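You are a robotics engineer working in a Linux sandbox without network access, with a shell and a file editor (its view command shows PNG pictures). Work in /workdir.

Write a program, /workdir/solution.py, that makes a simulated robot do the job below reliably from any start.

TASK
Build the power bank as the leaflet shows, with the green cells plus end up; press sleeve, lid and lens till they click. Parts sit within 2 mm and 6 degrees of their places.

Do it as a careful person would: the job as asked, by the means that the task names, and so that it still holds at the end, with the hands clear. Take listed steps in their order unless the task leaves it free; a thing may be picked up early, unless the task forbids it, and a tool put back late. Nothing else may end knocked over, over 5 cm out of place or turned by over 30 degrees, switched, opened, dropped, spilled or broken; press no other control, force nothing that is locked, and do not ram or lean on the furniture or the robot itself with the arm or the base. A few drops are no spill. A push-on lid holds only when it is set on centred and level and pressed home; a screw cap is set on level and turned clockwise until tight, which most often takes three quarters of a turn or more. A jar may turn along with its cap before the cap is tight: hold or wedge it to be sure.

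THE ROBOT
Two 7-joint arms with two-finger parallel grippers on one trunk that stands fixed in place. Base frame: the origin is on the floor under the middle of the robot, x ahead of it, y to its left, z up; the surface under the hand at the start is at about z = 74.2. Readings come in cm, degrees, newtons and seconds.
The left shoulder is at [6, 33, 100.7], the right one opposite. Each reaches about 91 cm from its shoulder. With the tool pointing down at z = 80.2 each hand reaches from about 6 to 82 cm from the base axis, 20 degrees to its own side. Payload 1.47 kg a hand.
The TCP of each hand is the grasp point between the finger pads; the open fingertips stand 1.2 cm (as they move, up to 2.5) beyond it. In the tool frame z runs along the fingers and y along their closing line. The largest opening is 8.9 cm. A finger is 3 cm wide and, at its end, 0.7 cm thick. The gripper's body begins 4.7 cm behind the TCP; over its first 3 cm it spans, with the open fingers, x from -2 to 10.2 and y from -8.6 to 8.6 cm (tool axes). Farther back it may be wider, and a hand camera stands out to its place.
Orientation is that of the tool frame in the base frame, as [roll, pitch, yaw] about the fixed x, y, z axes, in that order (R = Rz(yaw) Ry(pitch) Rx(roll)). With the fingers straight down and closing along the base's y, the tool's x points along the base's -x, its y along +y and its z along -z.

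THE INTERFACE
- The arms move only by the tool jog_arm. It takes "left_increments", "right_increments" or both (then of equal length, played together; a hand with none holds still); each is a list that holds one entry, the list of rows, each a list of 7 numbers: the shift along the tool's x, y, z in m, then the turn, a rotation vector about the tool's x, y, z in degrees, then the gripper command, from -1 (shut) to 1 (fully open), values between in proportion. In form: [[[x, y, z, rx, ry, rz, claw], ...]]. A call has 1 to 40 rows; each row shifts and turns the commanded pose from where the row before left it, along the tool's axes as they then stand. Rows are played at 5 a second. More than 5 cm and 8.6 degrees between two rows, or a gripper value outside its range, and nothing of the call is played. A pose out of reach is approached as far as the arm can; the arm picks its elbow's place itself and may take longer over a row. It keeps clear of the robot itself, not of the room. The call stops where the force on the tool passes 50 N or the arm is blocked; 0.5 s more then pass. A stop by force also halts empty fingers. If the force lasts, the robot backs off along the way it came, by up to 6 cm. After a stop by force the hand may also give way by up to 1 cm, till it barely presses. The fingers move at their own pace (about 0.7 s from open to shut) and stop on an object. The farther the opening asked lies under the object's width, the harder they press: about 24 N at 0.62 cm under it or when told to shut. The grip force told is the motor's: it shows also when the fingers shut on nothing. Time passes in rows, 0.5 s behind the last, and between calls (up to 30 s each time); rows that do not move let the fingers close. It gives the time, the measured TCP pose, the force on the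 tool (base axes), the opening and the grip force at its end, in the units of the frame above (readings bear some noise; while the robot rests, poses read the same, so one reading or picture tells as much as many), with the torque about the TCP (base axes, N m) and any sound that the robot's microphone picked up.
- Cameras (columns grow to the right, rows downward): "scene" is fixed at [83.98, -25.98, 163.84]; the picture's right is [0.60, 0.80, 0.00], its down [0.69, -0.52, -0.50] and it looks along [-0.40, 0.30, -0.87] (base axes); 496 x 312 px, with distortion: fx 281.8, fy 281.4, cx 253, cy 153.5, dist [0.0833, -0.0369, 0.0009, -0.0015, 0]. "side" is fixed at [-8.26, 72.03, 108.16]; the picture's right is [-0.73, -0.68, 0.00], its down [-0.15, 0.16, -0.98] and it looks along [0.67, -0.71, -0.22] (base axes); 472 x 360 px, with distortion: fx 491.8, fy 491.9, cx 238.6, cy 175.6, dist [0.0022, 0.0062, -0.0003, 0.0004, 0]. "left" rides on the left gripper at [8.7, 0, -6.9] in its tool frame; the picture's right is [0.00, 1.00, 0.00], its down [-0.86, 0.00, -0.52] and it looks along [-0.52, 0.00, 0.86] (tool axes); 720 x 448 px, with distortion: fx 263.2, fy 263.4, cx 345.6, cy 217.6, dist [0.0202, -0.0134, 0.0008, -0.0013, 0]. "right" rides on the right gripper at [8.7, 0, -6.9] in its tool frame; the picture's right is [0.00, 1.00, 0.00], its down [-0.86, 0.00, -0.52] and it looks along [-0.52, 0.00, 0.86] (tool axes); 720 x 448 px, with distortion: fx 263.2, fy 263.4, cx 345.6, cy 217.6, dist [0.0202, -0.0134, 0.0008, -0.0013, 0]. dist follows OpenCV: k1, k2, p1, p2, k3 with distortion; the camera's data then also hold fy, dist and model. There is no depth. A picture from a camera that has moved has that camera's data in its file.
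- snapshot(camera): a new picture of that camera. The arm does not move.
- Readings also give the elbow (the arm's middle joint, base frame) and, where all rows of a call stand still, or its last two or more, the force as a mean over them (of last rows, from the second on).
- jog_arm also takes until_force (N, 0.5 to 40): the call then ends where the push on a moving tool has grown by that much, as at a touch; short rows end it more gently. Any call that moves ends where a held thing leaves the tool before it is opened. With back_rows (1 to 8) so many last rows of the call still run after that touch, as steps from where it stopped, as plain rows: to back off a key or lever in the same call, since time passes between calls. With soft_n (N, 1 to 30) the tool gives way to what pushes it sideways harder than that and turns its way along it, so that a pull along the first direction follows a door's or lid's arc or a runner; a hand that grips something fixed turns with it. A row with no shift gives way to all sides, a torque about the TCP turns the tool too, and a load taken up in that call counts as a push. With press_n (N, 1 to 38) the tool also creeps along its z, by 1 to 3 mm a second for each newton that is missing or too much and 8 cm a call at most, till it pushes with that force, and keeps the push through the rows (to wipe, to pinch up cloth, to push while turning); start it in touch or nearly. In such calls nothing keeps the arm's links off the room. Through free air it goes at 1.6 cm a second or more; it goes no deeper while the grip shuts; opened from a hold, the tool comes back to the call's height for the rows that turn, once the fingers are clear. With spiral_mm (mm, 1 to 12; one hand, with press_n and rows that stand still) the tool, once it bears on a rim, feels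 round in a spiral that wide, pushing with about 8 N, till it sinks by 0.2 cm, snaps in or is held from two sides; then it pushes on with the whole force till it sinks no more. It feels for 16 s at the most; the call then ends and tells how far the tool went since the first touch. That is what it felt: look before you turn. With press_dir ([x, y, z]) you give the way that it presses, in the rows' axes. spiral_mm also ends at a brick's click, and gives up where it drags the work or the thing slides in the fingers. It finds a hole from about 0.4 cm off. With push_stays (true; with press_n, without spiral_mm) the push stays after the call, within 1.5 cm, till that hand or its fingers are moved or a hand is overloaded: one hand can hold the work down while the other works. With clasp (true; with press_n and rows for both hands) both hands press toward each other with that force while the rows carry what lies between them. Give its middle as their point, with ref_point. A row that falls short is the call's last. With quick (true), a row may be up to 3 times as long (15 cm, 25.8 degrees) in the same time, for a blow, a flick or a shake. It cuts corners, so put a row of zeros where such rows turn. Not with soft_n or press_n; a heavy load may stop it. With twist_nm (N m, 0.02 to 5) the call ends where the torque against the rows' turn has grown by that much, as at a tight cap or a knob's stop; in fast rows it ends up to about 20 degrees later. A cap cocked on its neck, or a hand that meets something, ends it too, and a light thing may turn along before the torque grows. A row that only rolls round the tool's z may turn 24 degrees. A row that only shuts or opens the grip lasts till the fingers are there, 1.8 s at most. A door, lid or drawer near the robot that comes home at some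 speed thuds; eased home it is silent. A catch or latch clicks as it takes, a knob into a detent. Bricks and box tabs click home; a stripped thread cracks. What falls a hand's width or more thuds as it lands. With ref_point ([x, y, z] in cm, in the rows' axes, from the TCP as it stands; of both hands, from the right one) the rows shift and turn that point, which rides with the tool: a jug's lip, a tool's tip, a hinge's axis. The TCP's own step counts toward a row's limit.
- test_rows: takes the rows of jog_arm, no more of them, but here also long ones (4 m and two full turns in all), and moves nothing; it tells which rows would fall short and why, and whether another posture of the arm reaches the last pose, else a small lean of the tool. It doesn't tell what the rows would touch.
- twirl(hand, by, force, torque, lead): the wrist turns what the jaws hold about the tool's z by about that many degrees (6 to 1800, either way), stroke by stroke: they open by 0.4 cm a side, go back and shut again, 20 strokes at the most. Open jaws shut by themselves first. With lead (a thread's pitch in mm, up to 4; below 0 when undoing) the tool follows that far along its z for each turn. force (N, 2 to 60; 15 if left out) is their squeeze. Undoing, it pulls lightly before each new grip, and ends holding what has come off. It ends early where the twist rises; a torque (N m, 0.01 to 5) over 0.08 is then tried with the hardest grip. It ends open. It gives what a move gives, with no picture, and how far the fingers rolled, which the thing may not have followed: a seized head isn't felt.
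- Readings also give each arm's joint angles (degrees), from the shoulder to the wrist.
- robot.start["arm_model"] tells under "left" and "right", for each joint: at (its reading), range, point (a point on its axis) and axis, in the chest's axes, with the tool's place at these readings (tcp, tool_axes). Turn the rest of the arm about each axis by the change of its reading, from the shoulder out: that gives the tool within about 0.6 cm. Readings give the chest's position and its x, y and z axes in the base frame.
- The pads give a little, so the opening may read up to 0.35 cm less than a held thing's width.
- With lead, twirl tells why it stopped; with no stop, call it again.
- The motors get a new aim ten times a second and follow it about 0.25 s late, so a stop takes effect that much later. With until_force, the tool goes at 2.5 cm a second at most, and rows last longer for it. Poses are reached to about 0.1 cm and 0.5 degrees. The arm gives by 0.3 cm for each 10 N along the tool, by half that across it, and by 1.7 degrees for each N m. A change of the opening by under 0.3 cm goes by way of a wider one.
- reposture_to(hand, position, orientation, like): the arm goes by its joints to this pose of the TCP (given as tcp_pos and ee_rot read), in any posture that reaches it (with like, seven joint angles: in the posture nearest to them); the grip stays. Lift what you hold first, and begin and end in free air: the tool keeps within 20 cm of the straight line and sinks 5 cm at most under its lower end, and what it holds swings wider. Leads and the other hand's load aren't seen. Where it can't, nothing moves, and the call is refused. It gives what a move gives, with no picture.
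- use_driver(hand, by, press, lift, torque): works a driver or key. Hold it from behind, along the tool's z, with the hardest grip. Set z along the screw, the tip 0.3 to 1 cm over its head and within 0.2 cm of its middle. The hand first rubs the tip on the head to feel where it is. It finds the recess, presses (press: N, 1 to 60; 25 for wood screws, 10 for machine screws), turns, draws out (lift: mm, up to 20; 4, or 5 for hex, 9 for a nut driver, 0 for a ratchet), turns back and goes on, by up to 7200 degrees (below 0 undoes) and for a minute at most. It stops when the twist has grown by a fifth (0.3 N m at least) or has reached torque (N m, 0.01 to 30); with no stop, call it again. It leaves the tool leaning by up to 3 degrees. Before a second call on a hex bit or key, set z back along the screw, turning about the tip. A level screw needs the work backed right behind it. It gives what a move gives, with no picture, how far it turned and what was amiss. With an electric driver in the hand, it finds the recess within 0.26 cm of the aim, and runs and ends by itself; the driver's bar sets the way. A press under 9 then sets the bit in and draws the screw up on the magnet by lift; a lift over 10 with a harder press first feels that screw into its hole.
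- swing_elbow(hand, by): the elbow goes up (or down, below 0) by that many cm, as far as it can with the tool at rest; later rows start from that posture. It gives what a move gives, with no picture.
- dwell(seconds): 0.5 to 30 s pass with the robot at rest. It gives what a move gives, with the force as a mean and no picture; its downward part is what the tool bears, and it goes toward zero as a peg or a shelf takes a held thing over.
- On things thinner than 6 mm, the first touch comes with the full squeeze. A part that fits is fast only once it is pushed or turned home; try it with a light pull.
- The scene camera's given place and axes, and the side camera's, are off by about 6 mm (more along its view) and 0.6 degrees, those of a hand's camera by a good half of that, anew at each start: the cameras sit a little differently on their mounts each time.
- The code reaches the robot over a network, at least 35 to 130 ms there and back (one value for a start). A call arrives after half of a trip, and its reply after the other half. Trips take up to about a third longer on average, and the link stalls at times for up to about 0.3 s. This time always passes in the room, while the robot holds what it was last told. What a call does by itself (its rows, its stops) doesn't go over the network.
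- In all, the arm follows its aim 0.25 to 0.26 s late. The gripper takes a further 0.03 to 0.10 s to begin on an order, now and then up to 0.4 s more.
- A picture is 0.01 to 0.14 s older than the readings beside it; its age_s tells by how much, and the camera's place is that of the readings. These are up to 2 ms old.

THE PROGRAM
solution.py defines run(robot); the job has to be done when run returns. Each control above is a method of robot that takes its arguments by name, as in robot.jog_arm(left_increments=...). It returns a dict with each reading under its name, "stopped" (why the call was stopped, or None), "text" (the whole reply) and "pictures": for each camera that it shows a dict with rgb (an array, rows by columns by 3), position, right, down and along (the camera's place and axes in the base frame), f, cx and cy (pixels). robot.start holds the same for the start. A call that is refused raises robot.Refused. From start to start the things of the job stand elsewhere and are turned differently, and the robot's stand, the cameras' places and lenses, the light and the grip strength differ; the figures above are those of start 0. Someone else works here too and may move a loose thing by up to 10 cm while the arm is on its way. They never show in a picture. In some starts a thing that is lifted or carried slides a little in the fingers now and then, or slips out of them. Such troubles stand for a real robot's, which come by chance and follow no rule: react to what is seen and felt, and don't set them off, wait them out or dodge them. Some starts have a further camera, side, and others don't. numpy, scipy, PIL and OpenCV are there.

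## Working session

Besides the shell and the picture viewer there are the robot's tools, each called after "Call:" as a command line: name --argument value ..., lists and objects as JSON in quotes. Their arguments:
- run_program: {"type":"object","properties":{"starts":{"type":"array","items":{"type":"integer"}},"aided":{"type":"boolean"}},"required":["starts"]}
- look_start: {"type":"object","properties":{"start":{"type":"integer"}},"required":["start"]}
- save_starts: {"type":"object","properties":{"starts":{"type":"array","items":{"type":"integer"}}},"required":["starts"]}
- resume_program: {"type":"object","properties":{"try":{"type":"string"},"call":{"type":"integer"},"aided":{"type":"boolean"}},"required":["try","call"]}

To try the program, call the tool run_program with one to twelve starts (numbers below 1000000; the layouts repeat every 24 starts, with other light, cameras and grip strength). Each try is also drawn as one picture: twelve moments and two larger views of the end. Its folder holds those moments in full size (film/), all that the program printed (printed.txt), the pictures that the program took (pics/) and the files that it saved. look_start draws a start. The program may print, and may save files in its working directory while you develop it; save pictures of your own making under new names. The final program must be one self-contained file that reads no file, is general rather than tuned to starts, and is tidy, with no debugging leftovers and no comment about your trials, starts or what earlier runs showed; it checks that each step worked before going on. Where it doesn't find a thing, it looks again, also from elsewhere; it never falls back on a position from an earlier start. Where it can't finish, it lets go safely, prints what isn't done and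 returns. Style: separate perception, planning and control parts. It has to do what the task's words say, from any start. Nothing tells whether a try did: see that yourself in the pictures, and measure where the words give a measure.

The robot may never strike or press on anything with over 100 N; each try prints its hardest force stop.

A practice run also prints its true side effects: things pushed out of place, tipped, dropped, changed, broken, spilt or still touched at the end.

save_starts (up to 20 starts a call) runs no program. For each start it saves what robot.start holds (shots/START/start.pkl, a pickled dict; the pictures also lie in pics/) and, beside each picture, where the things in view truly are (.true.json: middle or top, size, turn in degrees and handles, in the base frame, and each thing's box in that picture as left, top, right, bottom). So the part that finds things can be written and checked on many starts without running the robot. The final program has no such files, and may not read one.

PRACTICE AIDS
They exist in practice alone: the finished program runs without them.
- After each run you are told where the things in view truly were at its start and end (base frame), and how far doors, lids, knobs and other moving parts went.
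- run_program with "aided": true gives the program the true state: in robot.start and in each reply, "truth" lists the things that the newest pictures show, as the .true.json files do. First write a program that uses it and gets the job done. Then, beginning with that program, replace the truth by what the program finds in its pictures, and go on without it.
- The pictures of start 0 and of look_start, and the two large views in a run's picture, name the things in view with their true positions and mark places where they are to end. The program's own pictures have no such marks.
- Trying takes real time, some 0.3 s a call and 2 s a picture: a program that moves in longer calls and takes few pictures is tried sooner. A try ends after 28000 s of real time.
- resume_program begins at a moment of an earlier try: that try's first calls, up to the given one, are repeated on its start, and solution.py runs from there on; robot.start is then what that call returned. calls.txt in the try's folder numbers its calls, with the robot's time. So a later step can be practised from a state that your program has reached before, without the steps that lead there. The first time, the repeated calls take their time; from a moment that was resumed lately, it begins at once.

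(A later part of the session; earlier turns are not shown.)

```bash
cd /workdir && cat src/h_plan.py
```

```text
# ======================================================================================
# Planning
# ======================================================================================

SIDES = {"right": -1, "left": 1}
PARKS = {"right": pointing_down(34, -33, 104, -40), "left": pointing_down(38, 40, 104, 30)}
SWEEP = [(38, -4, -20, 15), (46, -2, -130, -15), (58, -4, -230, -20), (64, -6, -310, 0),
         (46, -18, -270, -15), (52, -22, -200, -15), (62, -20, -140, 0), (64, -26, -20, 0),
         (50, -26, -80, -10), (37, -21, -25, 0)]
SURVEY = [("right", pointing_down(x, y, 96, yaw, pitch)) for x, y, yaw, pitch in SWEEP] + \
    [("left", pointing_down(x, 7 - y, 96, -yaw, pitch)) for x, y, yaw, pitch in SWEEP]
GRIP_LEVELS = {FOOT: 1.9, CELL: 5.2, CAP: 0.15, BOARD: 0.9, SLEEVE: 4.8, LID: 0.35, LENS: 0.7}
PITCHES = (0, 12, -12, 25, -25, 35, -35, 45, -45, 55, -55)
BUILDING_SITE = np.array([50.0, 0.0])
FACING_ROBOT = -90


class Kinematics:
    """One arm's joints, solved for postures in which the elbow does not stand out sideways."""

    def __init__(self, model, chest):
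        self.rest = np.array(model["at"], float)
        self.limits = np.array(model["range"], float) + [4, -4]
        self.limits[3, 0] = 32
        self.points = place(chest, model["point"])
        self.axes = unit(model["axis"]) @ chest[:3, :3].T
        self.tool = chest @ shift(*model["tcp"])
        self.tool[:3, :3] = chest[:3, :3] @ Rotation.from_matrix(
            np.transpose(model["tool_axes"])).as_matrix()

    def forward(self, joints):
        """The tool's pose, and a point and the direction of each joint's axis."""
        turns = Rotation.from_rotvec(self.axes * np.radians(joints - self.rest)[:, None])
        rotation, offset, points, axes = np.eye(3), np.zeros(3), [], []
        for point, axis, turned in zip(self.points, self.axes, turns.as_matrix()):
            points.append(rotation @ point + offset)
            axes.append(rotation @ axis)
            offset = offset + rotation @ (point - turned @ point)
            rotation = rotation @ turned
        moved = shift(*offset)
        moved[:3, :3] = rotation
        return moved @ self.tool, np.array(points), np.array(axes)

    def solve(self, goal):
        """Joint angles for a tool pose, or None where the arm does not reach it."""
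        wrist = goal[:3, 3] - 22 * goal[:3, 2] - self.points[0]
        if np.linalg.norm(wrist) > 76:
            return None
        bearing = np.degrees(np.arctan2(wrist[1], wrist[0]))
        joints = np.array([bearing * self.axes[0, 2], 20, 0, 100, 0, 70, 0.0])
        seen = self.forward(joints)[0][:3, :3].T @ goal[:3, :3]
        roll = np.degrees(np.arctan2(seen[1, 0] - seen[0, 1], seen[0, 0] + seen[1, 1]))
        joints[6] = roll * (self.axes[6] @ self.tool[:3, 2])
        for round_ in range(40):
            tool, points, axes = self.forward(joints)
            error = np.r_[(goal[:3, 3] - tool[:3, 3]) / 30,
                          Rotation.from_matrix(goal[:3, :3] @ tool[:3, :3].T).as_rotvec()]
            if round_ > 8 and np.linalg.norm(error) < 1e-3:
                joints[6] = wrap(joints[6])
                within = (joints > self.limits[:, 0]) & (joints < self.limits[:, 1])
                return joints if within.all() else None
            jacobian = np.r_[np.cross(axes, tool[:3, 3] - points).T / 30, axes.T]
            undo = jacobian.T @ np.linalg.inv(jacobian @ jacobian.T + 1e-4 * np.eye(6))
            back = ramp(joints[1], 5, -25)
            calm = -np.radians(joints) * [back, 0, 1 - back, 0, 0.15, 0, 0] * (round_ < 12)
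            change = undo @ (error - jacobian @ calm) + calm
            joints += np.degrees(change) * min(1, 0.5 / max(np.abs(change).max(), 1e-9))
        return None


@functools.lru_cache(maxsize=200)
def finger_points(*openings):
    return np.vstack([piece for opening in openings for piece in finger_pieces(opening)])


class Room:
    """The heights of all that stands on the table, and how far a hand keeps clear of it."""

    CELL, CORNERS = 0.125, np.array([(22, -70), (104, 62)])
    MARGINS = (0.125, 0.25, 0.375, 0.5, 0.75, 1.0, 1.5)
    BODY = np.vstack([PALM, HAND_BACK])

    def __init__(self, scene, without=()):
        xs, ys = (np.arange(low, high, self.CELL) for low, high in self.CORNERS.T)
        heights = np.zeros((len(xs), len(ys)), np.float32)
        np.maximum.at(heights, self.index(scene.clutter), scene.clutter[:, 2])
        heights = cv2.dilate(heights, np.ones((3, 3), np.uint8))
        for thing in scene.things:
            if thing not in without:
                skin = place(thing.pose, thing.shape.skin)
                np.maximum.at(heights, self.index(skin), skin[:, 2])
        self.cruise = np.clip(heights.max(), GROUND + 7.8, GROUND + 11) + 3
        behind, along = (np.add.outer(xs * row[0], ys * row[1] + row[3], dtype=np.float32)
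                         for row in inverse(scene.leaflet)[:2])
        slope = np.clip(behind * np.tan(np.radians(LEAFLET_LEAN)) + 1, 0, LEAFLET_HEIGHT)
        leaflet = (behind > 0) & (np.abs(along) < LEAFLET_WIDTH / 2 + 1)
        heights = np.maximum(heights, np.float32(leaflet * (GROUND + slope)))
        self.wall = scene.mat[0, 1] - 22
        heights[:, ys > WORKSPACE[1, 1]] = WORKSPACE[1, 2]
        heights[:, ys < self.wall] = 2 * GROUND
        self.layers = np.stack([
            cv2.dilate(heights, cv2.getStructuringElement(
                cv2.MORPH_ELLIPSE, (2 * round(margin / self.CELL) + 1,) * 2)) + margin / 2
            for margin in self.MARGINS], -1)
        self.space = cv2.distanceTransform(np.uint8(heights == 0), cv2.DIST_L2, 5) * self.CELL

    def index(self, points):
        inside = np.clip(points[..., :2], self.CORNERS[0], self.CORNERS[1] - self.CELL)
        cells = np.rint((inside - self.CORNERS[0]) / self.CELL).astype(int)
        return cells[..., 0], cells[..., 1]

    def clearance(self, points):
        return (0, *self.MARGINS)[(self.layers[self.index(points)] <= points[:, 2:]).all(0).sum()]

    def crowding(self, tool, fingers):
        """A cost for the hand's nearness to things on its way down to a pose; infinite at touch."""
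        fingers, body = place(tool, fingers), place(tool, self.BODY)
        if tool[2, 2] > -0.4 or min(fingers[:, 2].min() + 0.1, body[:, 2].min() - 1.2) < GROUND:
            return np.inf
        gap = min(self.clearance(fingers), self.clearance(body) - 0.5, 1)
        return 10 * (1 - gap) ** 3 if gap > 0 else np.inf

    def raised(self, tool, points):
        """The tool pose lifted till the hand, and these points in its frame, clear all things."""
        lowest = place(tool, np.vstack([points, self.BODY]))[:, 2].min()
        return shift(z=max(self.cruise - lowest, 0)) @ tool


@dataclass(frozen=True, eq=False)
class Grasp:
    """A way to hold a part: the tool's pose in the part's frame, and the fingers' openings.

    Only a `square` grasp, straight from the part's top, is fit for building it in.
    """
    tool: np.ndarray
    width: float
    opening: float
    square: bool
    cost: float

    @property
    def fingers(self):
        return finger_points(round(self.width, 1), round(self.opening, 1))

    def squared(self, in_hand):
        """A part's pose in the tool frame once the pads have closed on it."""
        return motion(step_of(in_hand @ self.tool) * [1, 0, 1, 0, 1, 0]) @ inverse(self.tool)

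    def load(self, shape):
        """The fingers and the part between them, as points in the tool frame."""
        return np.vstack([self.fingers, place(inverse(self.tool), shape.cloud[::5])])


def grasps(thing):
    """The ways in which a part can be held as it lies, regardless of what is around it."""
    shape, face = thing.shape, thing.shape.face_up(thing.pose)
    spins = range(0, 360, 15 if shape.round else 90)
    sides = [(np.eye(4), spins, PITCHES if face[2] > 0.9 else (0,))]
    if shape.round and abs(face[2]) < 0.9:
        along = np.eye(4)
        along[:3, :3] = np.transpose([Z, np.cross(face, Z), face])
        sides.append((along, (0, 180), PITCHES))
    elif face[2] < 0.9:
        sides.append((upon(face), spins, PITCHES))
    for side, spins, pitches in sides:
        for spin in spins:
            yield from grasps_across(shape, side @ turn(Z, spin), pitches)


def grasps_across(shape, frame, pitches):
    """Grasps from the top of a frame that close along its y."""
    points = place(inverse(frame), shape.cloud if shape.round else shape.skin)
    bottom, top = points[:, 2].min(), points[:, 2].max()
    upright = frame[2, 2] > 0.9
    level = GRIP_LEVELS[shape] if upright else max(bottom + 0.3, top - 3.2)
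    gripped = points[points[:, 2] > level + 0.2, :2]
    (x, y), width = (gripped.max(0) + gripped.min(0)) / 2, np.ptp(gripped[:, 1])
    if shape.round:
        y, width = 0, 2 * shape.half[0]
    openings = [1.6] if width < 1 else [min(width + 1.2 + 0.04 * width, WIDE), width + 0.7]
    offsets = (1.5, 0, -1.5) if shape is CELL and frame[2, 0] > 0.9 else \
        (-1.5, 0, 1.5) if shape is CELL and frame[2, 0] < -0.9 else (0,)
    wide = width > 2 * shape.half.min() + 0.3
    for pitch, (tight, opening), (rank, offset) in itertools.product(
            pitches, enumerate(openings), enumerate(offsets)):
        corner = max(level - 1, 0.15) if upright and pitch else level
        tool = frame @ pointing_down(x + offset - 0.6 * np.sign(pitch), y, corner, 0, pitch) @ \
            shift(-PAD * np.sign(pitch), 0, -fingertip(width))
        if width + 0.6 < opening <= WIDE:
            yield Grasp(tool, width, opening, bool(upright and not pitch),
                        2 * tight + 2 * wide + rank / 2 + abs(pitch) / 15)


@dataclass
class Move:
    """Which arm takes which part, how, and to which pose: into the bank, if it has a step."""
    cost: float
    side: str
    thing: Thing
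    grasp: Grasp
    goal: np.ndarray
    step: Step = None


class Planner:
    """Chooses grasps, places and ways. It shuns tool poses at which something went wrong."""

    def __init__(self, scene, arms):
        self.scene, self.arms, self.shunned, self.rooms = scene, arms, [], {}

    def room(self, *without):
        """The room as it is without some things; the latest few are kept."""
        poses = [thing.pose for thing in self.scene.things if thing not in without]
        key = self.scene.clutter.tobytes(), np.round(poses, 1).tobytes()
        room = self.rooms.pop(key, None) or Room(self.scene, without)
        self.rooms = dict([*self.rooms.items(), (key, room)][-4:])
        return room

    def strain(self, side, room, *tools):
        """A cost for the postures that some tool poses ask of an arm; infinite out of its reach."""
        arm, cost = self.arms[side], 0.0
        for tool in tools:
            joints, across = arm.solve(tool), -SIDES[side] * tool[1, 3]
            if joints is None or across > 18:
                return np.inf
            _, points, axes = arm.forward(joints)
            if points[3, 1] - 13.5 * abs(axes[3, 1]) < room.wall + 1:
                return np.inf
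            spare = np.minimum(joints - arm.limits[:, 0], arm.limits[:, 1] - joints)
            cost = max(cost, 3 * ramp(spare.min(), 15, 0) + 0.15 * max(across, 0))
        return cost + 15 * sum(apart(tools[0], pose) < 3 and angle_between(tools[0], pose) < 20
                               for other, pose in self.shunned if other == side)

    def picks(self, thing, room, wanted):
        """Cost, arm and grasp of the wanted ways to take a part; the most promising come first."""
        options = []
        for grasp in wanted:
            tool = thing.pose @ grasp.tool
            options.append((grasp.cost + room.crowding(tool, grasp.fingers) + 2 * (1 + tool[2, 2]),
                            grasp, tool))
        for cost, grasp, tool in sorted(options, key=lambda option: option[0]):
            for side in SIDES if cost < np.inf else ():
                strain = self.strain(side, room, tool, room.raised(tool, grasp.load(thing.shape)))
                if strain < np.inf:
                    yield cost + strain, side, grasp

    def effort(self, side, shape, grasp, goal, room):
        """The cost of bringing a held part down to a pose."""
        tool = goal @ grasp.tool
        cost = room.crowding(tool, grasp.fingers)
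        if cost < np.inf:
            cost += self.strain(side, room, tool, room.raised(tool, grasp.load(shape)))
        return cost

    def direct(self, thing, step):
        """The best move that takes a part straight to its seat, if there is one."""
        around = self.room(thing)
        over = self.room(thing, *self.scene.built.values())
        seat, moves = self.scene.seat(step) @ shift(z=step.drop), []
        square = [grasp for grasp in grasps(thing) if grasp.square]
        for cost, side, grasp in itertools.islice(self.picks(thing, around, square), 14):
            spins = [0, 180] if step.shape is CAP else [0]
            if step.shape.round:
                spins = FACING_ROBOT - yaw_of(grasp.tool) + np.array([0, 25, -25, 50, -50, 90, -90])
            for rank, spin in enumerate(spins):
                goal = seat @ turn(Z, spin)
                effort = self.effort(side, step.shape, grasp, goal, over)
                moves.append(Move(cost + effort + 0.3 * rank, side, thing, grasp, goal, step))
                if effort < 0.5:
                    break
            if cheapest(moves, 0.8):
                break
        return cheapest(moves)

    def sites(self, room, near, space):
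        """Free places on the mat near a point, the best first; `space` round them is ample."""
        points = grid(*(np.arange(low + 5, high - 4) for low, high in self.scene.mat.T))
        reach = np.hypot(points[..., 0] - 6, np.abs(points[..., 1] - near[1]) + 33 - abs(near[1]))
        free = room.space[room.index(points)]
        worth = np.minimum(free, space) - 0.15 * np.linalg.norm(points - near, axis=-1) - \
            0.5 * np.maximum(reach - 65, 0)
        peaks = (worth == ndimage.maximum_filter(worth, 5)) & (free > space / 2)
        return points[peaks][np.argsort(-worth[peaks])[:6]]

    def placings(self, side, shape, grasp, rest, room, near, yaws):
        """Cost and pose of the ways to set a held part down in a rest, site by site."""
        for site in self.sites(room, near, shape.half[0] + 6):
            goals = [standing(*site, 0, yaw) @ rest for yaw in yaws]
            costs = [self.effort(side, shape, grasp, goal, room) + 0.01 * abs(yaw - yaws[0])
                     for goal, yaw in zip(goals, yaws)]
            for k in np.argsort(costs):
                if costs[k] < 6 and room.clearance(place(goals[k], shape.cloud)) > 1:
                    yield costs[k], goals[k]

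    def aside(self, thing, attitude, then=lambda moved: True, near=None, yaws=range(-180, 180, 30)):
        """A move that sets a part down on the mat in an attitude, fit for what comes then."""
        shape, room, rest = thing.shape, self.room(thing), thing.shape.resting(attitude)
        lying = thing if tilt_of(thing.pose) < 135 else Thing(shape, rest)
        picks = self.picks(thing, room, [grasp for grasp in grasps(lying)
                                         if (rest @ grasp.tool)[2, 2] < -0.5])
        picks = sorted(itertools.islice(picks, 24),
                       key=lambda pick: pick[0] + 8 * (rest @ pick[2].tool)[2, 2])
        for cost, side, grasp in picks[:8]:
            where = BUILDING_SITE + [0, 12 * SIDES[side]] if near is None else near
            placings = self.placings(side, shape, grasp, rest, room, where, list(yaws))
            for effort, goal in itertools.islice(placings, 4 if attitude is UPRIGHT else 12):
                before, thing.pose = thing.pose, goal
                good, thing.pose = then(thing), before
                if good:
                    return Move(cost + effort, side, thing, grasp, goal)
        return None

    def towards(self, thing, step, depth):
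        """The first of the moves that build a part in, setting it down so many times between.

        One move turns a part by a right angle at most, so an overturned one is laid on its side.
        """
        if depth == 0:
            return self.direct(thing, step)
        if depth == 1 or tilt_of(thing.pose) < 30:
            attitudes = [UPRIGHT]
        elif tilt_of(thing.pose) < 135:
            attitudes = [inverse(upon(thing.shape.face_up(thing.pose)))]
        else:
            attitudes = [ON_END @ turn(Z, spin) for spin in (90, 270, 0, 180)]
        moves = (self.aside(thing, attitude, lambda moved: self.towards(moved, step, depth - 1))
                 for attitude in attitudes)
        return next(filter(None, moves), None)

    def advance(self, step):
        """The next move on the way to a step, or None if there is none."""
        things = [thing for thing in self.scene.loose if thing.shape is step.shape]
        free = sorted((thing for thing in things if not self.scene.lying_on(thing)),
                      key=lambda thing: apart(thing.pose, self.scene.foot.pose))
        for depth in range(3):
            move = None
            for thing in free:
                move = cheapest([move], 1.5) or cheapest([move, self.towards(thing, step, depth)])
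            if move and move.cost > 9 and depth == 0:
                move = cheapest([move, self.aside(move.thing, UPRIGHT, lambda moved: (
                    cheapest([self.direct(moved, step)], move.cost - 6)))])
            if move:
                return move
        hindrances = [(apart(thing.pose, other.pose), other) for thing in things
                      for other in self.scene.loose if other is not thing]
        for distance, other in sorted(hindrances, key=lambda pair: pair[0]):
            move = self.aside(other, UPRIGHT) if distance < 10 else None
            if move:
                return move
        return None

    def to_site(self, foot):
        """A move that stands the foot where both arms can work, facing the robot."""
        yaws = FACING_ROBOT + np.array([0, 15, -15, 30, -30])
        return self.aside(foot, UPRIGHT, near=BUILDING_SITE, yaws=yaws) or self.aside(foot, UPRIGHT)

    def refuge(self, side, thing, grasp, pose):
        """Where a hand can get rid of a part that it holds at some pose."""
        room, lying = self.room(thing), inverse(upon(thing.shape.face_up(pose)))
        for attitude in (UPRIGHT, lying):
            rest = thing.shape.resting(attitude)
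            yaws = yaw_of(pose @ inverse(rest)) + np.arange(0, 360, 30)
            for _, goal in self.placings(side, thing.shape, grasp, rest, room,
                                         BUILDING_SITE + [0, 12 * SIDES[side]], yaws):
                return goal
        return thing.pose

    def pressing(self, step, opening, sides=SIDES):
        """The arm and the tool pose with which open fingertips bear on a part in its seat."""
        top, room = self.scene.seat(step) @ shift(z=step.shape.height), self.room()
        tools = [top @ pointing_down(0, 0, fingertip(opening), spin) for spin in (90, -90, 0, 180)]
        options = [(self.strain(side, room, tool, shift(z=4) @ tool), side, tool)
                   for tool in tools[2 * (not step.shape.round):] for side in sides]
        return min(options, key=lambda option: option[0])[1:]

    def overlook(self, side, room, tool, points):
        """A tool pose high over another, drawn back so that the camera sees past a held part."""
        for back in (6.5, 4.5, 2.5):
            pose = room.raised(tool @ shift(-back), points)
            if room.crowding(pose, points) < 1 and self.arms[side].solve(pose) is not None:
                return pose
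        return room.raised(tool, points)

    def viewpoints(self, point, yaws, sides=SIDES):
        """Arms and tool poses for close looks at a point, one for each yaw that can be had."""
        room, fingers = self.room(), finger_points(WIDE)
        for yaw in yaws:
            options = []
            for side, pitch, stray in itertools.product(sides, (10, -10, 30), (0, 25, -25)):
                tool = shift(*point) @ pointing_down(0, 0, 0, yaw + stray, pitch) @ shift(2, 0, -13)
                tool = room.raised(tool, fingers)
                cost = abs(pitch - 10) / 20 + abs(stray) / 15 + max(-SIDES[side] * point[1], 0) / 10
                options.append((cost + room.crowding(tool, fingers), side, tool))
            for cost, side, tool in sorted(options, key=lambda option: option[0]):
                if cost < 8 and self.strain(side, room, tool) < 5:
                    yield side, tool
                    break

    def route(self, side, start, goal, room, points):
        """The postures by which an arm gets to a tool pose; none if that is out of its reach.

        The arm goes by its joints; where the straight way passes too near something, it is
        lifted from the shoulder halfway.
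        """
        arm, end = self.arms[side], self.arms[side].solve(goal)
        if end is None or room is None:
            return [end] * (end is not None)
        points, ways = np.vstack([points, Room.BODY])[::3], []
        for lift in (0, 7, 14, 21):
            middle = (start + end) / 2 - lift * np.eye(7)[1]
            path = np.r_[np.linspace(start, middle, 9), np.linspace(middle, end, 9)[1:]]
            tools = np.array([arm.forward(joints)[0] for joints in path])
            gap = min(room.clearance(place(tool, points) - Z / 2) for tool in tools[2:-2])
            sags = tools[:, 2, 3].min() < tools[[0, -1], 2, 3].min() - 3
            ways.append((gap, not sags, -lift, [middle, end][lift == 0:]))
            if gap > 1 and not sags:
                break
        return max(ways, key=lambda way: way[:3])[3]


def cheapest(moves, limit=np.inf):
    return min((move for move in moves if move and move.cost < limit),
               key=lambda move: move.cost, default=None)
```

```bash
cd /workdir && cat src/i_control.py src/j_task.py
```

```text
# ======================================================================================
# Control
# ======================================================================================


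class Trouble(Exception):
    """Something is not as it should be; the table needs a new look."""


class Refusal(Trouble):
    """The robot has refused a call, and nothing has moved."""


@dataclass
class Load:
    """The part in a hand, its pose in the tool frame, and the width that the grip read."""
    thing: Thing
    grasp: Grasp
    pose: np.ndarray
    width: float

    @property
    def points(self):
        return np.vstack([self.grasp.fingers, place(self.pose, self.thing.shape.cloud[::5])])


class Ear:
    """Counts the catches that have clicked home, less those that have popped open again."""

    def __init__(self):
        self.catches = 0

    def listen(self, reply):
        heard = str(reply.get("heard"))
        self.catches += heard.count("snap") + heard.count("click") - heard.count("pop")


class Arm:
    """One arm with its hand and camera. Each call renews its readings and checks its load."""

    def __init__(self, robot, side, ear):
        self.robot, self.side, self.ear = robot, side, ear
        self.claw, self.load = 1.0, None
        self.mount, self.gain = np.zeros(6), None
        self.read(robot.start)

    def read(self, reply):
        position, angles, joints, self.opening, force = (
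            reply[f"{self.side}_{name}"]
            for name in ("tcp_pos", "ee_rot", "joint angles", "gripper_width", "force"))
        self.pose = shift(*position)
        self.pose[:3, :3] = Rotation.from_euler("xyz", angles, degrees=True).as_matrix()
        self.joints, self.force = np.array(joints, float), np.array(force, float)

    @property
    def held(self):
        """Where the part in the hand is."""
        return self.pose @ self.load.pose

    def call(self, control, **arguments):
        """Works one of the robot's controls. Returns whether that was stopped."""
        try:
            reply = getattr(self.robot, control)(**arguments)
        except self.robot.Refused as refusal:
            raise Refusal(f"{control} was refused ({refusal})") from refusal
        self.read(reply)
        self.ear.listen(reply)
        if self.load and self.opening < self.load.width - 0.35:
            lost, self.load = self.load.thing, None
            raise Trouble(f"the {lost.shape.name} has left the fingers")
        return bool(reply["stopped"])

    def jog(self, steps, **options):
        rows = [[*map(float, step[:3] / 100), *map(float, step[3:]), self.claw] for step in steps]
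        return any(self.call("jog_arm", **{self.side + "_increments": [rows[k:k + 40]]}, **options)
                   for k in range(0, len(rows), 40))

    def glide(self, goal, stride=3.0, **options):
        """Goes straight to a tool pose in rows of some length. Returns whether it was stopped."""
        whole = step_of(inverse(self.pose) @ goal)
        count = int(max(np.linalg.norm(whole[:3]) / stride, np.linalg.norm(whole[3:]) / 6)) + 1
        poses = motion(np.linspace(0, 1, count + 1)[:, None] * whole)
        return self.jog([step_of(inverse(a) @ b) for a, b in zip(poses, poses[1:])], **options)

    def go(self, goal, stride=3.0):
        """Goes straight to a tool pose where nothing should be in the way."""
        if self.glide(goal, stride) or np.linalg.norm(self.pose[:3, 3] - goal[:3, 3]) > 1:
            raise Trouble("the hand did not get where it was sent")

    def level_with(self, goal):
        """A tool pose, moved to the height at which the hand is."""
        return shift(z=self.pose[2, 3] - goal[2, 3]) @ goal

    def align(self, goal, point, tolerance):
        """Brings a point of the tool frame over where it lies in a goal pose, on the level."""
        for round_ in range(3):
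            miss = (place(goal, point) - place(self.pose, point)) * [1, 1, 0]
            askew = round_ == 0 and angle_between(goal, self.pose) > 0.4
            if not askew and np.linalg.norm(miss) < tolerance:
                return
            self.glide(self.level_with(goal) if askew else shift(*miss) @ self.pose, 1.0)

    def sink(self, depth, stride, touch):
        """Goes down by so much, or until the push has grown by `touch`. Returns whether it has."""
        return depth > 0.02 and self.glide(shift(z=-depth) @ self.pose, stride, until_force=touch)

    def feel(self, force):
        """Feels round on a rim till the part in the hand sinks in, and pushes it on."""
        self.jog(np.zeros((3, 6)), press_n=force, spiral_mm=3)

    def press(self, force):
        """Pushes on along the fingers with a force, giving way to the sides."""
        self.jog(np.zeros((10, 6)), press_n=force, soft_n=2)

    def fly(self, goal, joints):
        """Goes by the joints to a tool pose in free air."""
        angles = Rotation.from_matrix(goal[:3, :3]).as_euler("xyz", degrees=True)
        if self.call("reposture_to", hand=self.side, position=goal[:3, 3].tolist(),
                     orientation=angles.tolist(), like=joints.tolist()):
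            raise Trouble("the arm was stopped on its way")

    def open(self, opening):
        self.load, claw = None, float(np.clip(2 * opening / WIDE - 1, -1, 1))
        if claw != self.claw or abs(self.opening - opening) > 0.3:
            self.claw = claw
            self.jog(np.zeros((2, 6)))

    def shut(self):
        self.claw = -1.0
        self.jog(np.zeros((3, 6)))

    def look(self):
        """A picture, taken once the arm has come to rest."""
        self.call("dwell", seconds=0.5)
        reply = self.robot.snapshot(camera=self.side)
        self.ear.listen(reply)
        view = View(self.side, reply["pictures"][self.side], self.pose, self.opening, self.mount)
        if self.gain is not None:
            view.develop(self.gain)
        return view


class Builder:
    """Carries out the planner's moves, looking before and after each of them."""

    def __init__(self, robot):
        chest = shift(*robot.start["chest position"])
        chest[:3, :3] = np.transpose(robot.start["chest axes"])
        self.ear = Ear()
        self.arms = {side: Arm(robot, side, self.ear) for side in SIDES}
        self.scene = Scene()
        self.planner = Planner(self.scene, {side: Kinematics(robot.start["arm_model"][side], chest)
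                                            for side in SIDES})

    # Getting about

    def room(self, arm):
        if self.scene.mat is not None:
            return self.planner.room(arm.load and arm.load.thing)
        return None

    def points(self, arm):
        return arm.load.points if arm.load else finger_points(round(arm.opening, 1))

    def rise(self, arm, stride=3.0):
        """Lifts the hand straight up, clear of all things. Part of the way may only ease a push."""
        room = self.room(arm)
        goal = room.raised(arm.pose, self.points(arm)) if room else arm.pose
        for _ in range(3):
            if goal[2, 3] > arm.pose[2, 3] + 0.3:
                arm.glide(goal, stride)

    def travel(self, arm, goal):
        """Takes a hand over the table to a tool pose; the other hand gets out of the way first."""
        for other in self.arms.values():
            park = PARKS[other.side]
            if other is not arm and np.linalg.norm(other.pose[:3, 3] - park[:3, 3]) > 2:
                self.fly(other, park)
        self.fly(arm, goal)

    def fly(self, arm, goal):
        self.rise(arm)
        route = self.planner.route(arm.side, arm.joints, goal, self.room(arm), self.points(arm))
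        if not route:
            raise Trouble("a place is out of the arm's reach")
        for joints in route[:-1]:
            self.hop(arm, joints)
        self.hop(arm, route[-1], goal)

    def hop(self, arm, joints, goal=None, halvings=2):
        """Takes an arm to a posture; a way that the robot refuses is tried in shorter pieces."""
        goal = self.planner.arms[arm.side].forward(joints)[0] if goal is None else goal
        try:
            arm.fly(goal, joints)
        except Refusal:
            if halvings:
                self.hop(arm, (arm.joints + joints) / 2, None, halvings - 1)
                self.hop(arm, joints, goal, halvings - 1)
            else:
                arm.go(goal)

    # Looking

    def tour(self, viewpoints):
        """Pictures from those of the given tool poses that can be reached."""
        views = []
        for side, tool in sorted(viewpoints, key=lambda viewpoint: SIDES[viewpoint[0]]):
            try:
                self.rise(self.arms[side])
                self.arms[side].open(WIDE)
                self.travel(self.arms[side], tool)
                views.append(self.arms[side].look())
            except Trouble as trouble:
                print(f"Leaving out a view: {trouble}.")
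        return views

    def survey(self):
        """Looks the table over, and again from near by at what is missing or in doubt."""
        views = self.tour(SURVEY)
        if self.scene.mat is None:
            gains, mounts = balance(views), calibrate(views)
            for side in gains:
                self.arms[side].gain, self.arms[side].mount = gains[side], mounts[side]
        self.scene.read(views)
        spots = [(thing.middle, yaw_of(thing.pose @ ON_END) + np.array([90, -90, 0, 180]))
                 for thing in self.scene.doubtful]
        if self.scene.missing():
            low, high = self.scene.mat
            spots += [(point, (40, -140)) for point in grid(
                np.linspace(low[0] + 2, high[0], 3), np.linspace(low[1] - 4, high[1] + 8, 5),
                [GROUND]).reshape(-1, 3)]
        if spots:
            self.scene.read(views + self.tour(
                [viewpoint for spot in spots for viewpoint in self.planner.viewpoints(*spot)]))

    def check_around(self, view, point, apart_from=None):
        gone = self.scene.gone(view, point, apart_from)
        if gone:
            raise Trouble(f"the {gone.shape.name} is no longer where it was")

    def find_again(self, thing, views):
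        """Measures a loose part anew in some fresh views. If they disagree, the last one counts."""
        views = self.scene.screened(thing, views)
        seen = remeasure(thing, views)
        last = follow(seen, views[-1:])
        if np.linalg.norm(last.middle - seen.middle) > 0.3 and last.quality > seen.quality + 0.1:
            seen = last
        if seen.quality < 0.36 or refuted(seen, views[-1]):
            raise Trouble(f"the {thing.shape.name} does not show where it should be")
        thing.pose = seen.pose

    def find_in_hand(self, arm, view, carried=True):
        """Measures how the part lies in the fingers. Returns it as a thing.

        Where it was gripped, other things may hide it; once carried, it has to show.
        """
        load, shape = arm.load, arm.load.thing.shape
        pose, quality = seen_in_hand(shape, load.grasp.squared(load.pose), view, carried)
        if quality > 0.35:
            load.pose = pose
        elif carried:
            raise Trouble(f"the {shape.name} does not show in the fingers as it should")
        return Thing(shape, arm.held)

    def find_bank(self, guide, views):
        """Measures one part of the bank, and moves the whole bank with it."""
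        views = self.scene.screened(guide, views)
        seen = follow(guide, views)
        if seen.quality < 0.4 or refuted(seen, views[-1]):
            raise Trouble("the bank does not show where it should be")
        self.scene.move_bank(seen.pose @ inverse(guide.pose))
        guide.pose = seen.pose

    # Handling

    def approach(self, arm, move):
        """Comes down close over a part, measuring it on the way. Returns the views of it."""
        thing, grasp, room = move.thing, move.grasp, self.planner.room(move.thing)
        self.rise(arm)
        arm.open(grasp.opening)
        tool, views = thing.pose @ grasp.tool, []
        if tool[2, 2] > -0.9:
            views = self.tour(itertools.islice(self.planner.viewpoints(
                thing.middle, yaw_of(tool) + np.array([180, 90, -90, 0])), 1))
            arm.open(grasp.opening)
        self.travel(arm, room.raised(tool, grasp.fingers))
        views.append(arm.look())
        self.check_around(views[0], thing.middle)
        self.find_again(thing, views)
        tool = thing.pose @ grasp.tool
        depth = thing.hull[:, 2].max() + 1.0 - place(tool, grasp.fingers)[:, 2].min()
        arm.align(tool, np.zeros(3), 0.15)
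        if arm.sink(arm.pose[2, 3] - tool[2, 3] - depth, 0.5, 5):
            raise Trouble(f"something is in the way to the {thing.shape.name}")
        views.append(arm.look())
        self.find_again(thing, views)
        return views

    def take(self, arm, thing, grasp):
        """Grips the part under the hand and lifts it."""
        tool = thing.pose @ grasp.tool
        arm.align(tool, fingertip(grasp.width) * Z, 0.05)
        arm.sink(arm.pose[2, 3] - tool[2, 3], 0.25, 4)
        if arm.pose[2, 3] > tool[2, 3] + 0.3:
            raise Trouble(f"the fingers did not get down round the {thing.shape.name}")
        arm.shut()
        if abs(arm.opening - grasp.width + 0.1) > 0.3:
            raise Trouble(f"the fingers did not close on the {thing.shape.name} as they should")
        arm.load = Load(thing, grasp, grasp.squared(inverse(arm.pose) @ thing.pose), arm.opening)
        self.find_in_hand(arm, self.scene.screened(thing, [arm.look()])[0], carried=False)
        self.rise(arm, 1.5)

    def let_go(self, arm, pose):
        """Leaves the part, which should then settle at a pose."""
        load = arm.load
        load.thing.pose, load.thing.views = pose, []
        arm.open(load.grasp.opening)
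        self.rise(arm, 1.5)

    def set_down(self, arm, goal):
        """Stands the part in the hand on the mat."""
        load = arm.load
        self.carry_over(arm, goal)
        view = arm.look()
        self.check_around(view.without([self.find_in_hand(arm, view)]), goal[:3, 3], load.thing)
        self.lower_onto_mat(arm, goal)
        self.find_again(load.thing, [arm.look()])

    def carry_over(self, arm, goal):
        self.travel(arm, self.room(arm).raised(goal @ inverse(arm.load.pose), arm.load.points))

    def lower_onto_mat(self, arm, goal):
        tool = goal @ inverse(arm.load.pose)
        arm.align(tool, arm.load.pose[:3, 3], 0.15)
        if arm.sink(arm.pose[2, 3] - tool[2, 3] - 0.8, 0.5, 5):
            raise Trouble(f"something is in the way of the {arm.load.thing.shape.name}")
        arm.sink(1.6, 0.1, 2.5)
        self.let_go(arm, slid(Thing(arm.load.thing.shape, goal), arm.held))

    def tool_for(self, arm, step, height):
        """The tool pose that holds the part so high over its seat, turned as little as need be."""
        seat = fitting(step.shape, self.scene.seat(step), arm.held)
        return shift(z=height) @ seat @ inverse(arm.load.pose)

    def height(self, arm, step):
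        return arm.held[2, 3] - self.scene.seat(step)[2, 3]

    def aim(self, arm, step, tool):
        """Measures the bank and the held part from two places, ending close over the bank."""
        self.travel(arm, self.planner.overlook(arm.side, self.room(arm), tool, arm.load.points))
        view = arm.look()
        views = [view.behind([self.find_in_hand(arm, view)])]
        self.find_bank(self.scene.guide(step), views)
        top = max(thing.hull[:, 2].max() for thing in self.scene.built.values())
        tool = self.tool_for(arm, step, top + 0.9 - self.scene.seat(step)[2, 3])
        arm.go(arm.level_with(tool))
        arm.go(tool, 1.5)
        view = arm.look()
        views.append(view.behind([self.find_in_hand(arm, view)]))
        self.find_bank(self.scene.guide(step), views)

    def caught(self, step):
        return self.ear.catches >= step.catches

    def arrived(self, arm, step):
        if step.catches:
            return self.caught(step)
        return self.height(arm, step) < step.drop + (0.3 if step.drop else 0.14)

    def enter(self, arm, step):
        """Lowers the part into its place, feeling past any rim. Returns whether it got there."""
        point = arm.load.pose[:3, 3]
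        arm.align(self.tool_for(arm, step, 0), point, 0.1)
        if arm.sink(self.height(arm, step) - step.entry - 0.25, 0.3, 3):
            return False
        arm.align(self.tool_for(arm, step, 0), point, 0.04)
        arm.sink(self.height(arm, step) - (step.drop or -0.4), 0.1 if step.entry < 3 else 0.15, 3)
        if not self.arrived(arm, step) and step.entry < 1:
            self.find_in_hand(arm, arm.look())
        for attempt in range(3):
            if not self.caught(step) and self.height(arm, step) < 0.27:
                arm.sink(self.height(arm, step) + 0.9, 0.08, step.force)
            if step.feel and attempt < 2 and not self.arrived(arm, step):
                arm.feel(step.force)
        if step.drop and self.height(arm, step) < step.drop - 0.3:
            arm.glide(shift(z=step.drop - self.height(arm, step)) @ arm.pose, 0.3)
        return self.arrived(arm, step) or step.catches > 0 and self.height(arm, step) < 0.3

    def build_in(self, arm, move):
        """Takes the part in the hand to its seat, presses it home and checks that it sits there."""
        step, load = move.step, arm.load
        for _ in range(4):
            self.aim(arm, step, move.goal @ inverse(load.pose))
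            if self.enter(arm, step):
                break
            arm.glide(shift(z=2) @ arm.pose, 0.5)
            self.rise(arm, 1.5)
        else:
            raise Trouble(f"the {step.shape.name} does not go into its place")
        self.let_go(arm, self.tool_for(arm, step, 0) @ load.pose)
        if not self.caught(step):
            arm = self.press_home(step, load.thing)
        self.inspect(arm, step, load.thing)

    def press_home(self, step, thing):
        """Presses on the part in a step's place till the catches hold. Returns the arm that did."""
        opening = 2 * step.shape.half[1] - 0.8
        side, tool = self.planner.pressing(step, opening)
        arm = self.arms[side]
        self.rise(arm)
        arm.open(opening)
        self.travel(arm, self.room(arm).raised(tool, self.points(arm)))
        self.find_bank(self.scene.guide(step) if step.shape.round else thing, [arm.look()])
        thing.pose = fitting(step.shape, self.scene.seat(step), thing.pose)
        tool = self.planner.pressing(step, opening, [side])[1]
        for force in (26, 30, 34):
            arm.align(tool, np.zeros(3), 0.15)
            arm.sink(arm.pose[2, 3] - tool[2, 3] - 0.7, 0.4, 3)
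            arm.align(tool, np.zeros(3), 0.08)
            arm.sink(1.2, 0.15, 3)
            arm.press(force)
            down = abs(arm.pose[2, 3] - tool[2, 3]) < 0.15
            self.rise(arm, 1.5)
            if self.caught(step):
                return arm
        if not down:
            raise Trouble(f"the {step.shape.name} does not click home")
        print(f"The {step.shape.name} is pressed down to its place, but no click was heard.")
        self.ear.catches = step.catches
        return arm

    def inspect(self, arm, step, thing):
        """Looks at a part in its place from two sides; if it sits well, it counts as built in."""
        views = [arm.look()] + self.tour(itertools.islice(self.planner.viewpoints(
            thing.middle, yaw_of(arm.pose) + np.array([-70, 70, 0, -110, 110]), [arm.side]), 1))
        if step.drop:
            self.find_bank(self.scene.foot, [view.behind([thing]) for view in views])
            thing.pose = untwisted(self.scene.seat(step), thing.pose)
        seen = fit(step.shape, thing.pose, self.scene.screened(thing, views))
        pose = slid(thing, untwisted(seen.pose, thing.pose) if step.shape.round else seen.pose)
        if not step.drop and apart(pose, thing.pose) > 0.2:
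            self.scene.move_bank(pose @ inverse(thing.pose))
        if seen.quality < 0.4 or not self.scene.sits(step, seen):
            raise Trouble(f"the {step.shape.name} does not sit in its place")
        thing.pose = pose
        self.scene.add(step, thing)

    def adopt(self, step, thing):
        """Finishes a step whose part was found lying in its place."""
        thing.pose = slid(Thing(step.shape, self.scene.seat(step)), thing.pose)
        if step.catches:
            self.inspect(self.press_home(step, thing), step, thing)
        else:
            self.scene.add(step, thing)

    def carry_out(self, move):
        """Makes a move, unless its part turns out to be a cell that stands on its head."""
        arm, thing = self.arms[move.side], move.thing
        tool = thing.pose @ move.grasp.tool
        try:
            views = self.approach(arm, move)
            if thing.shape is CELL and move.step and minus_shows(thing, views):
                thing.pose = thing.pose @ END_FOR_END
                return
            self.take(arm, thing, move.grasp)
            tool = move.goal @ move.grasp.tool
            if move.step:
                self.build_in(arm, move)
            else:
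                self.set_down(arm, move.goal)
        except Trouble:
            self.planner.shunned.append((move.side, tool))
            raise

    def empty_hands(self):
        """Sets down whatever a hand holds, at a free place, and lifts the hands clear."""
        for arm in self.arms.values():
            if arm.load:
                grasp = replace(arm.load.grasp, tool=inverse(arm.load.pose))
                goal = self.planner.refuge(arm.side, arm.load.thing, grasp, arm.held)
                self.carry_over(arm, goal)
                self.lower_onto_mat(arm, goal)
            elif arm.claw == -1:
                arm.open(arm.opening + 0.8)
            self.rise(arm)

    # The job

    def place_foot(self):
        foot = next(thing for thing in self.scene.loose if thing.shape is FOOT)
        move = self.planner.to_site(foot)
        if move and (apart(move.goal, foot.pose) > 4 or angle_between(move.goal, foot.pose) > 15):
            self.carry_out(move)
        if tilt_of(foot.pose) > 5:
            raise Trouble("the foot does not stand")
        self.scene.add(STEPS[0], foot)

    def advance(self, step):
        """Does the next thing that a step needs."""
        if not any(thing.shape is step.shape for thing in self.scene.loose):
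            raise Trouble(f"the {step.shape.name} is not to be found")
        if step.shape is FOOT:
            self.place_foot()
        elif thing := self.scene.in_place(step):
            self.adopt(step, thing)
        elif move := self.planner.advance(step):
            self.carry_out(move)
        else:
            raise Trouble(f"there is no way to take the {step.shape.name}")

    def work(self):
        """Does the steps that are still open, in their order."""
        for step in STEPS:
            for _ in range(6):
                if step not in self.scene.built:
                    self.advance(step)
            if step not in self.scene.built:
                raise Trouble(f"the {step.shape.name} was moved about in vain")
        if not self.caught(STEPS[-1]):
            self.press_home(STEPS[-1], self.scene.built[STEPS[-1]])

    def withdraw(self):
        """Empties the hands and takes them away from the work."""
        for _ in range(3):
            try:
                self.empty_hands()
                for side, arm in self.arms.items():
                    self.fly(arm, PARKS[side])
                return
            except Trouble as trouble:
                print(f"While withdrawing: {trouble}.")

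    def build(self):
        """Works till the bank is built, starting from a new survey after each trouble."""
        fruitless, most = 0, 0
        while fruitless < 7:
            try:
                self.empty_hands()
                self.survey()
                self.work()
                break
            except Trouble as trouble:
                print(f"Looking again, as {trouble}.")
            fruitless = 1 if len(self.scene.built) > most else fruitless + 1
            most = max(most, len(self.scene.built))
        self.withdraw()
        left = [step.shape.name for step in STEPS if step not in self.scene.built]
        print("Not built in: " + ", ".join(left) + "." if left else "The power bank is built.")


def run(robot):
    Builder(robot).build()
```

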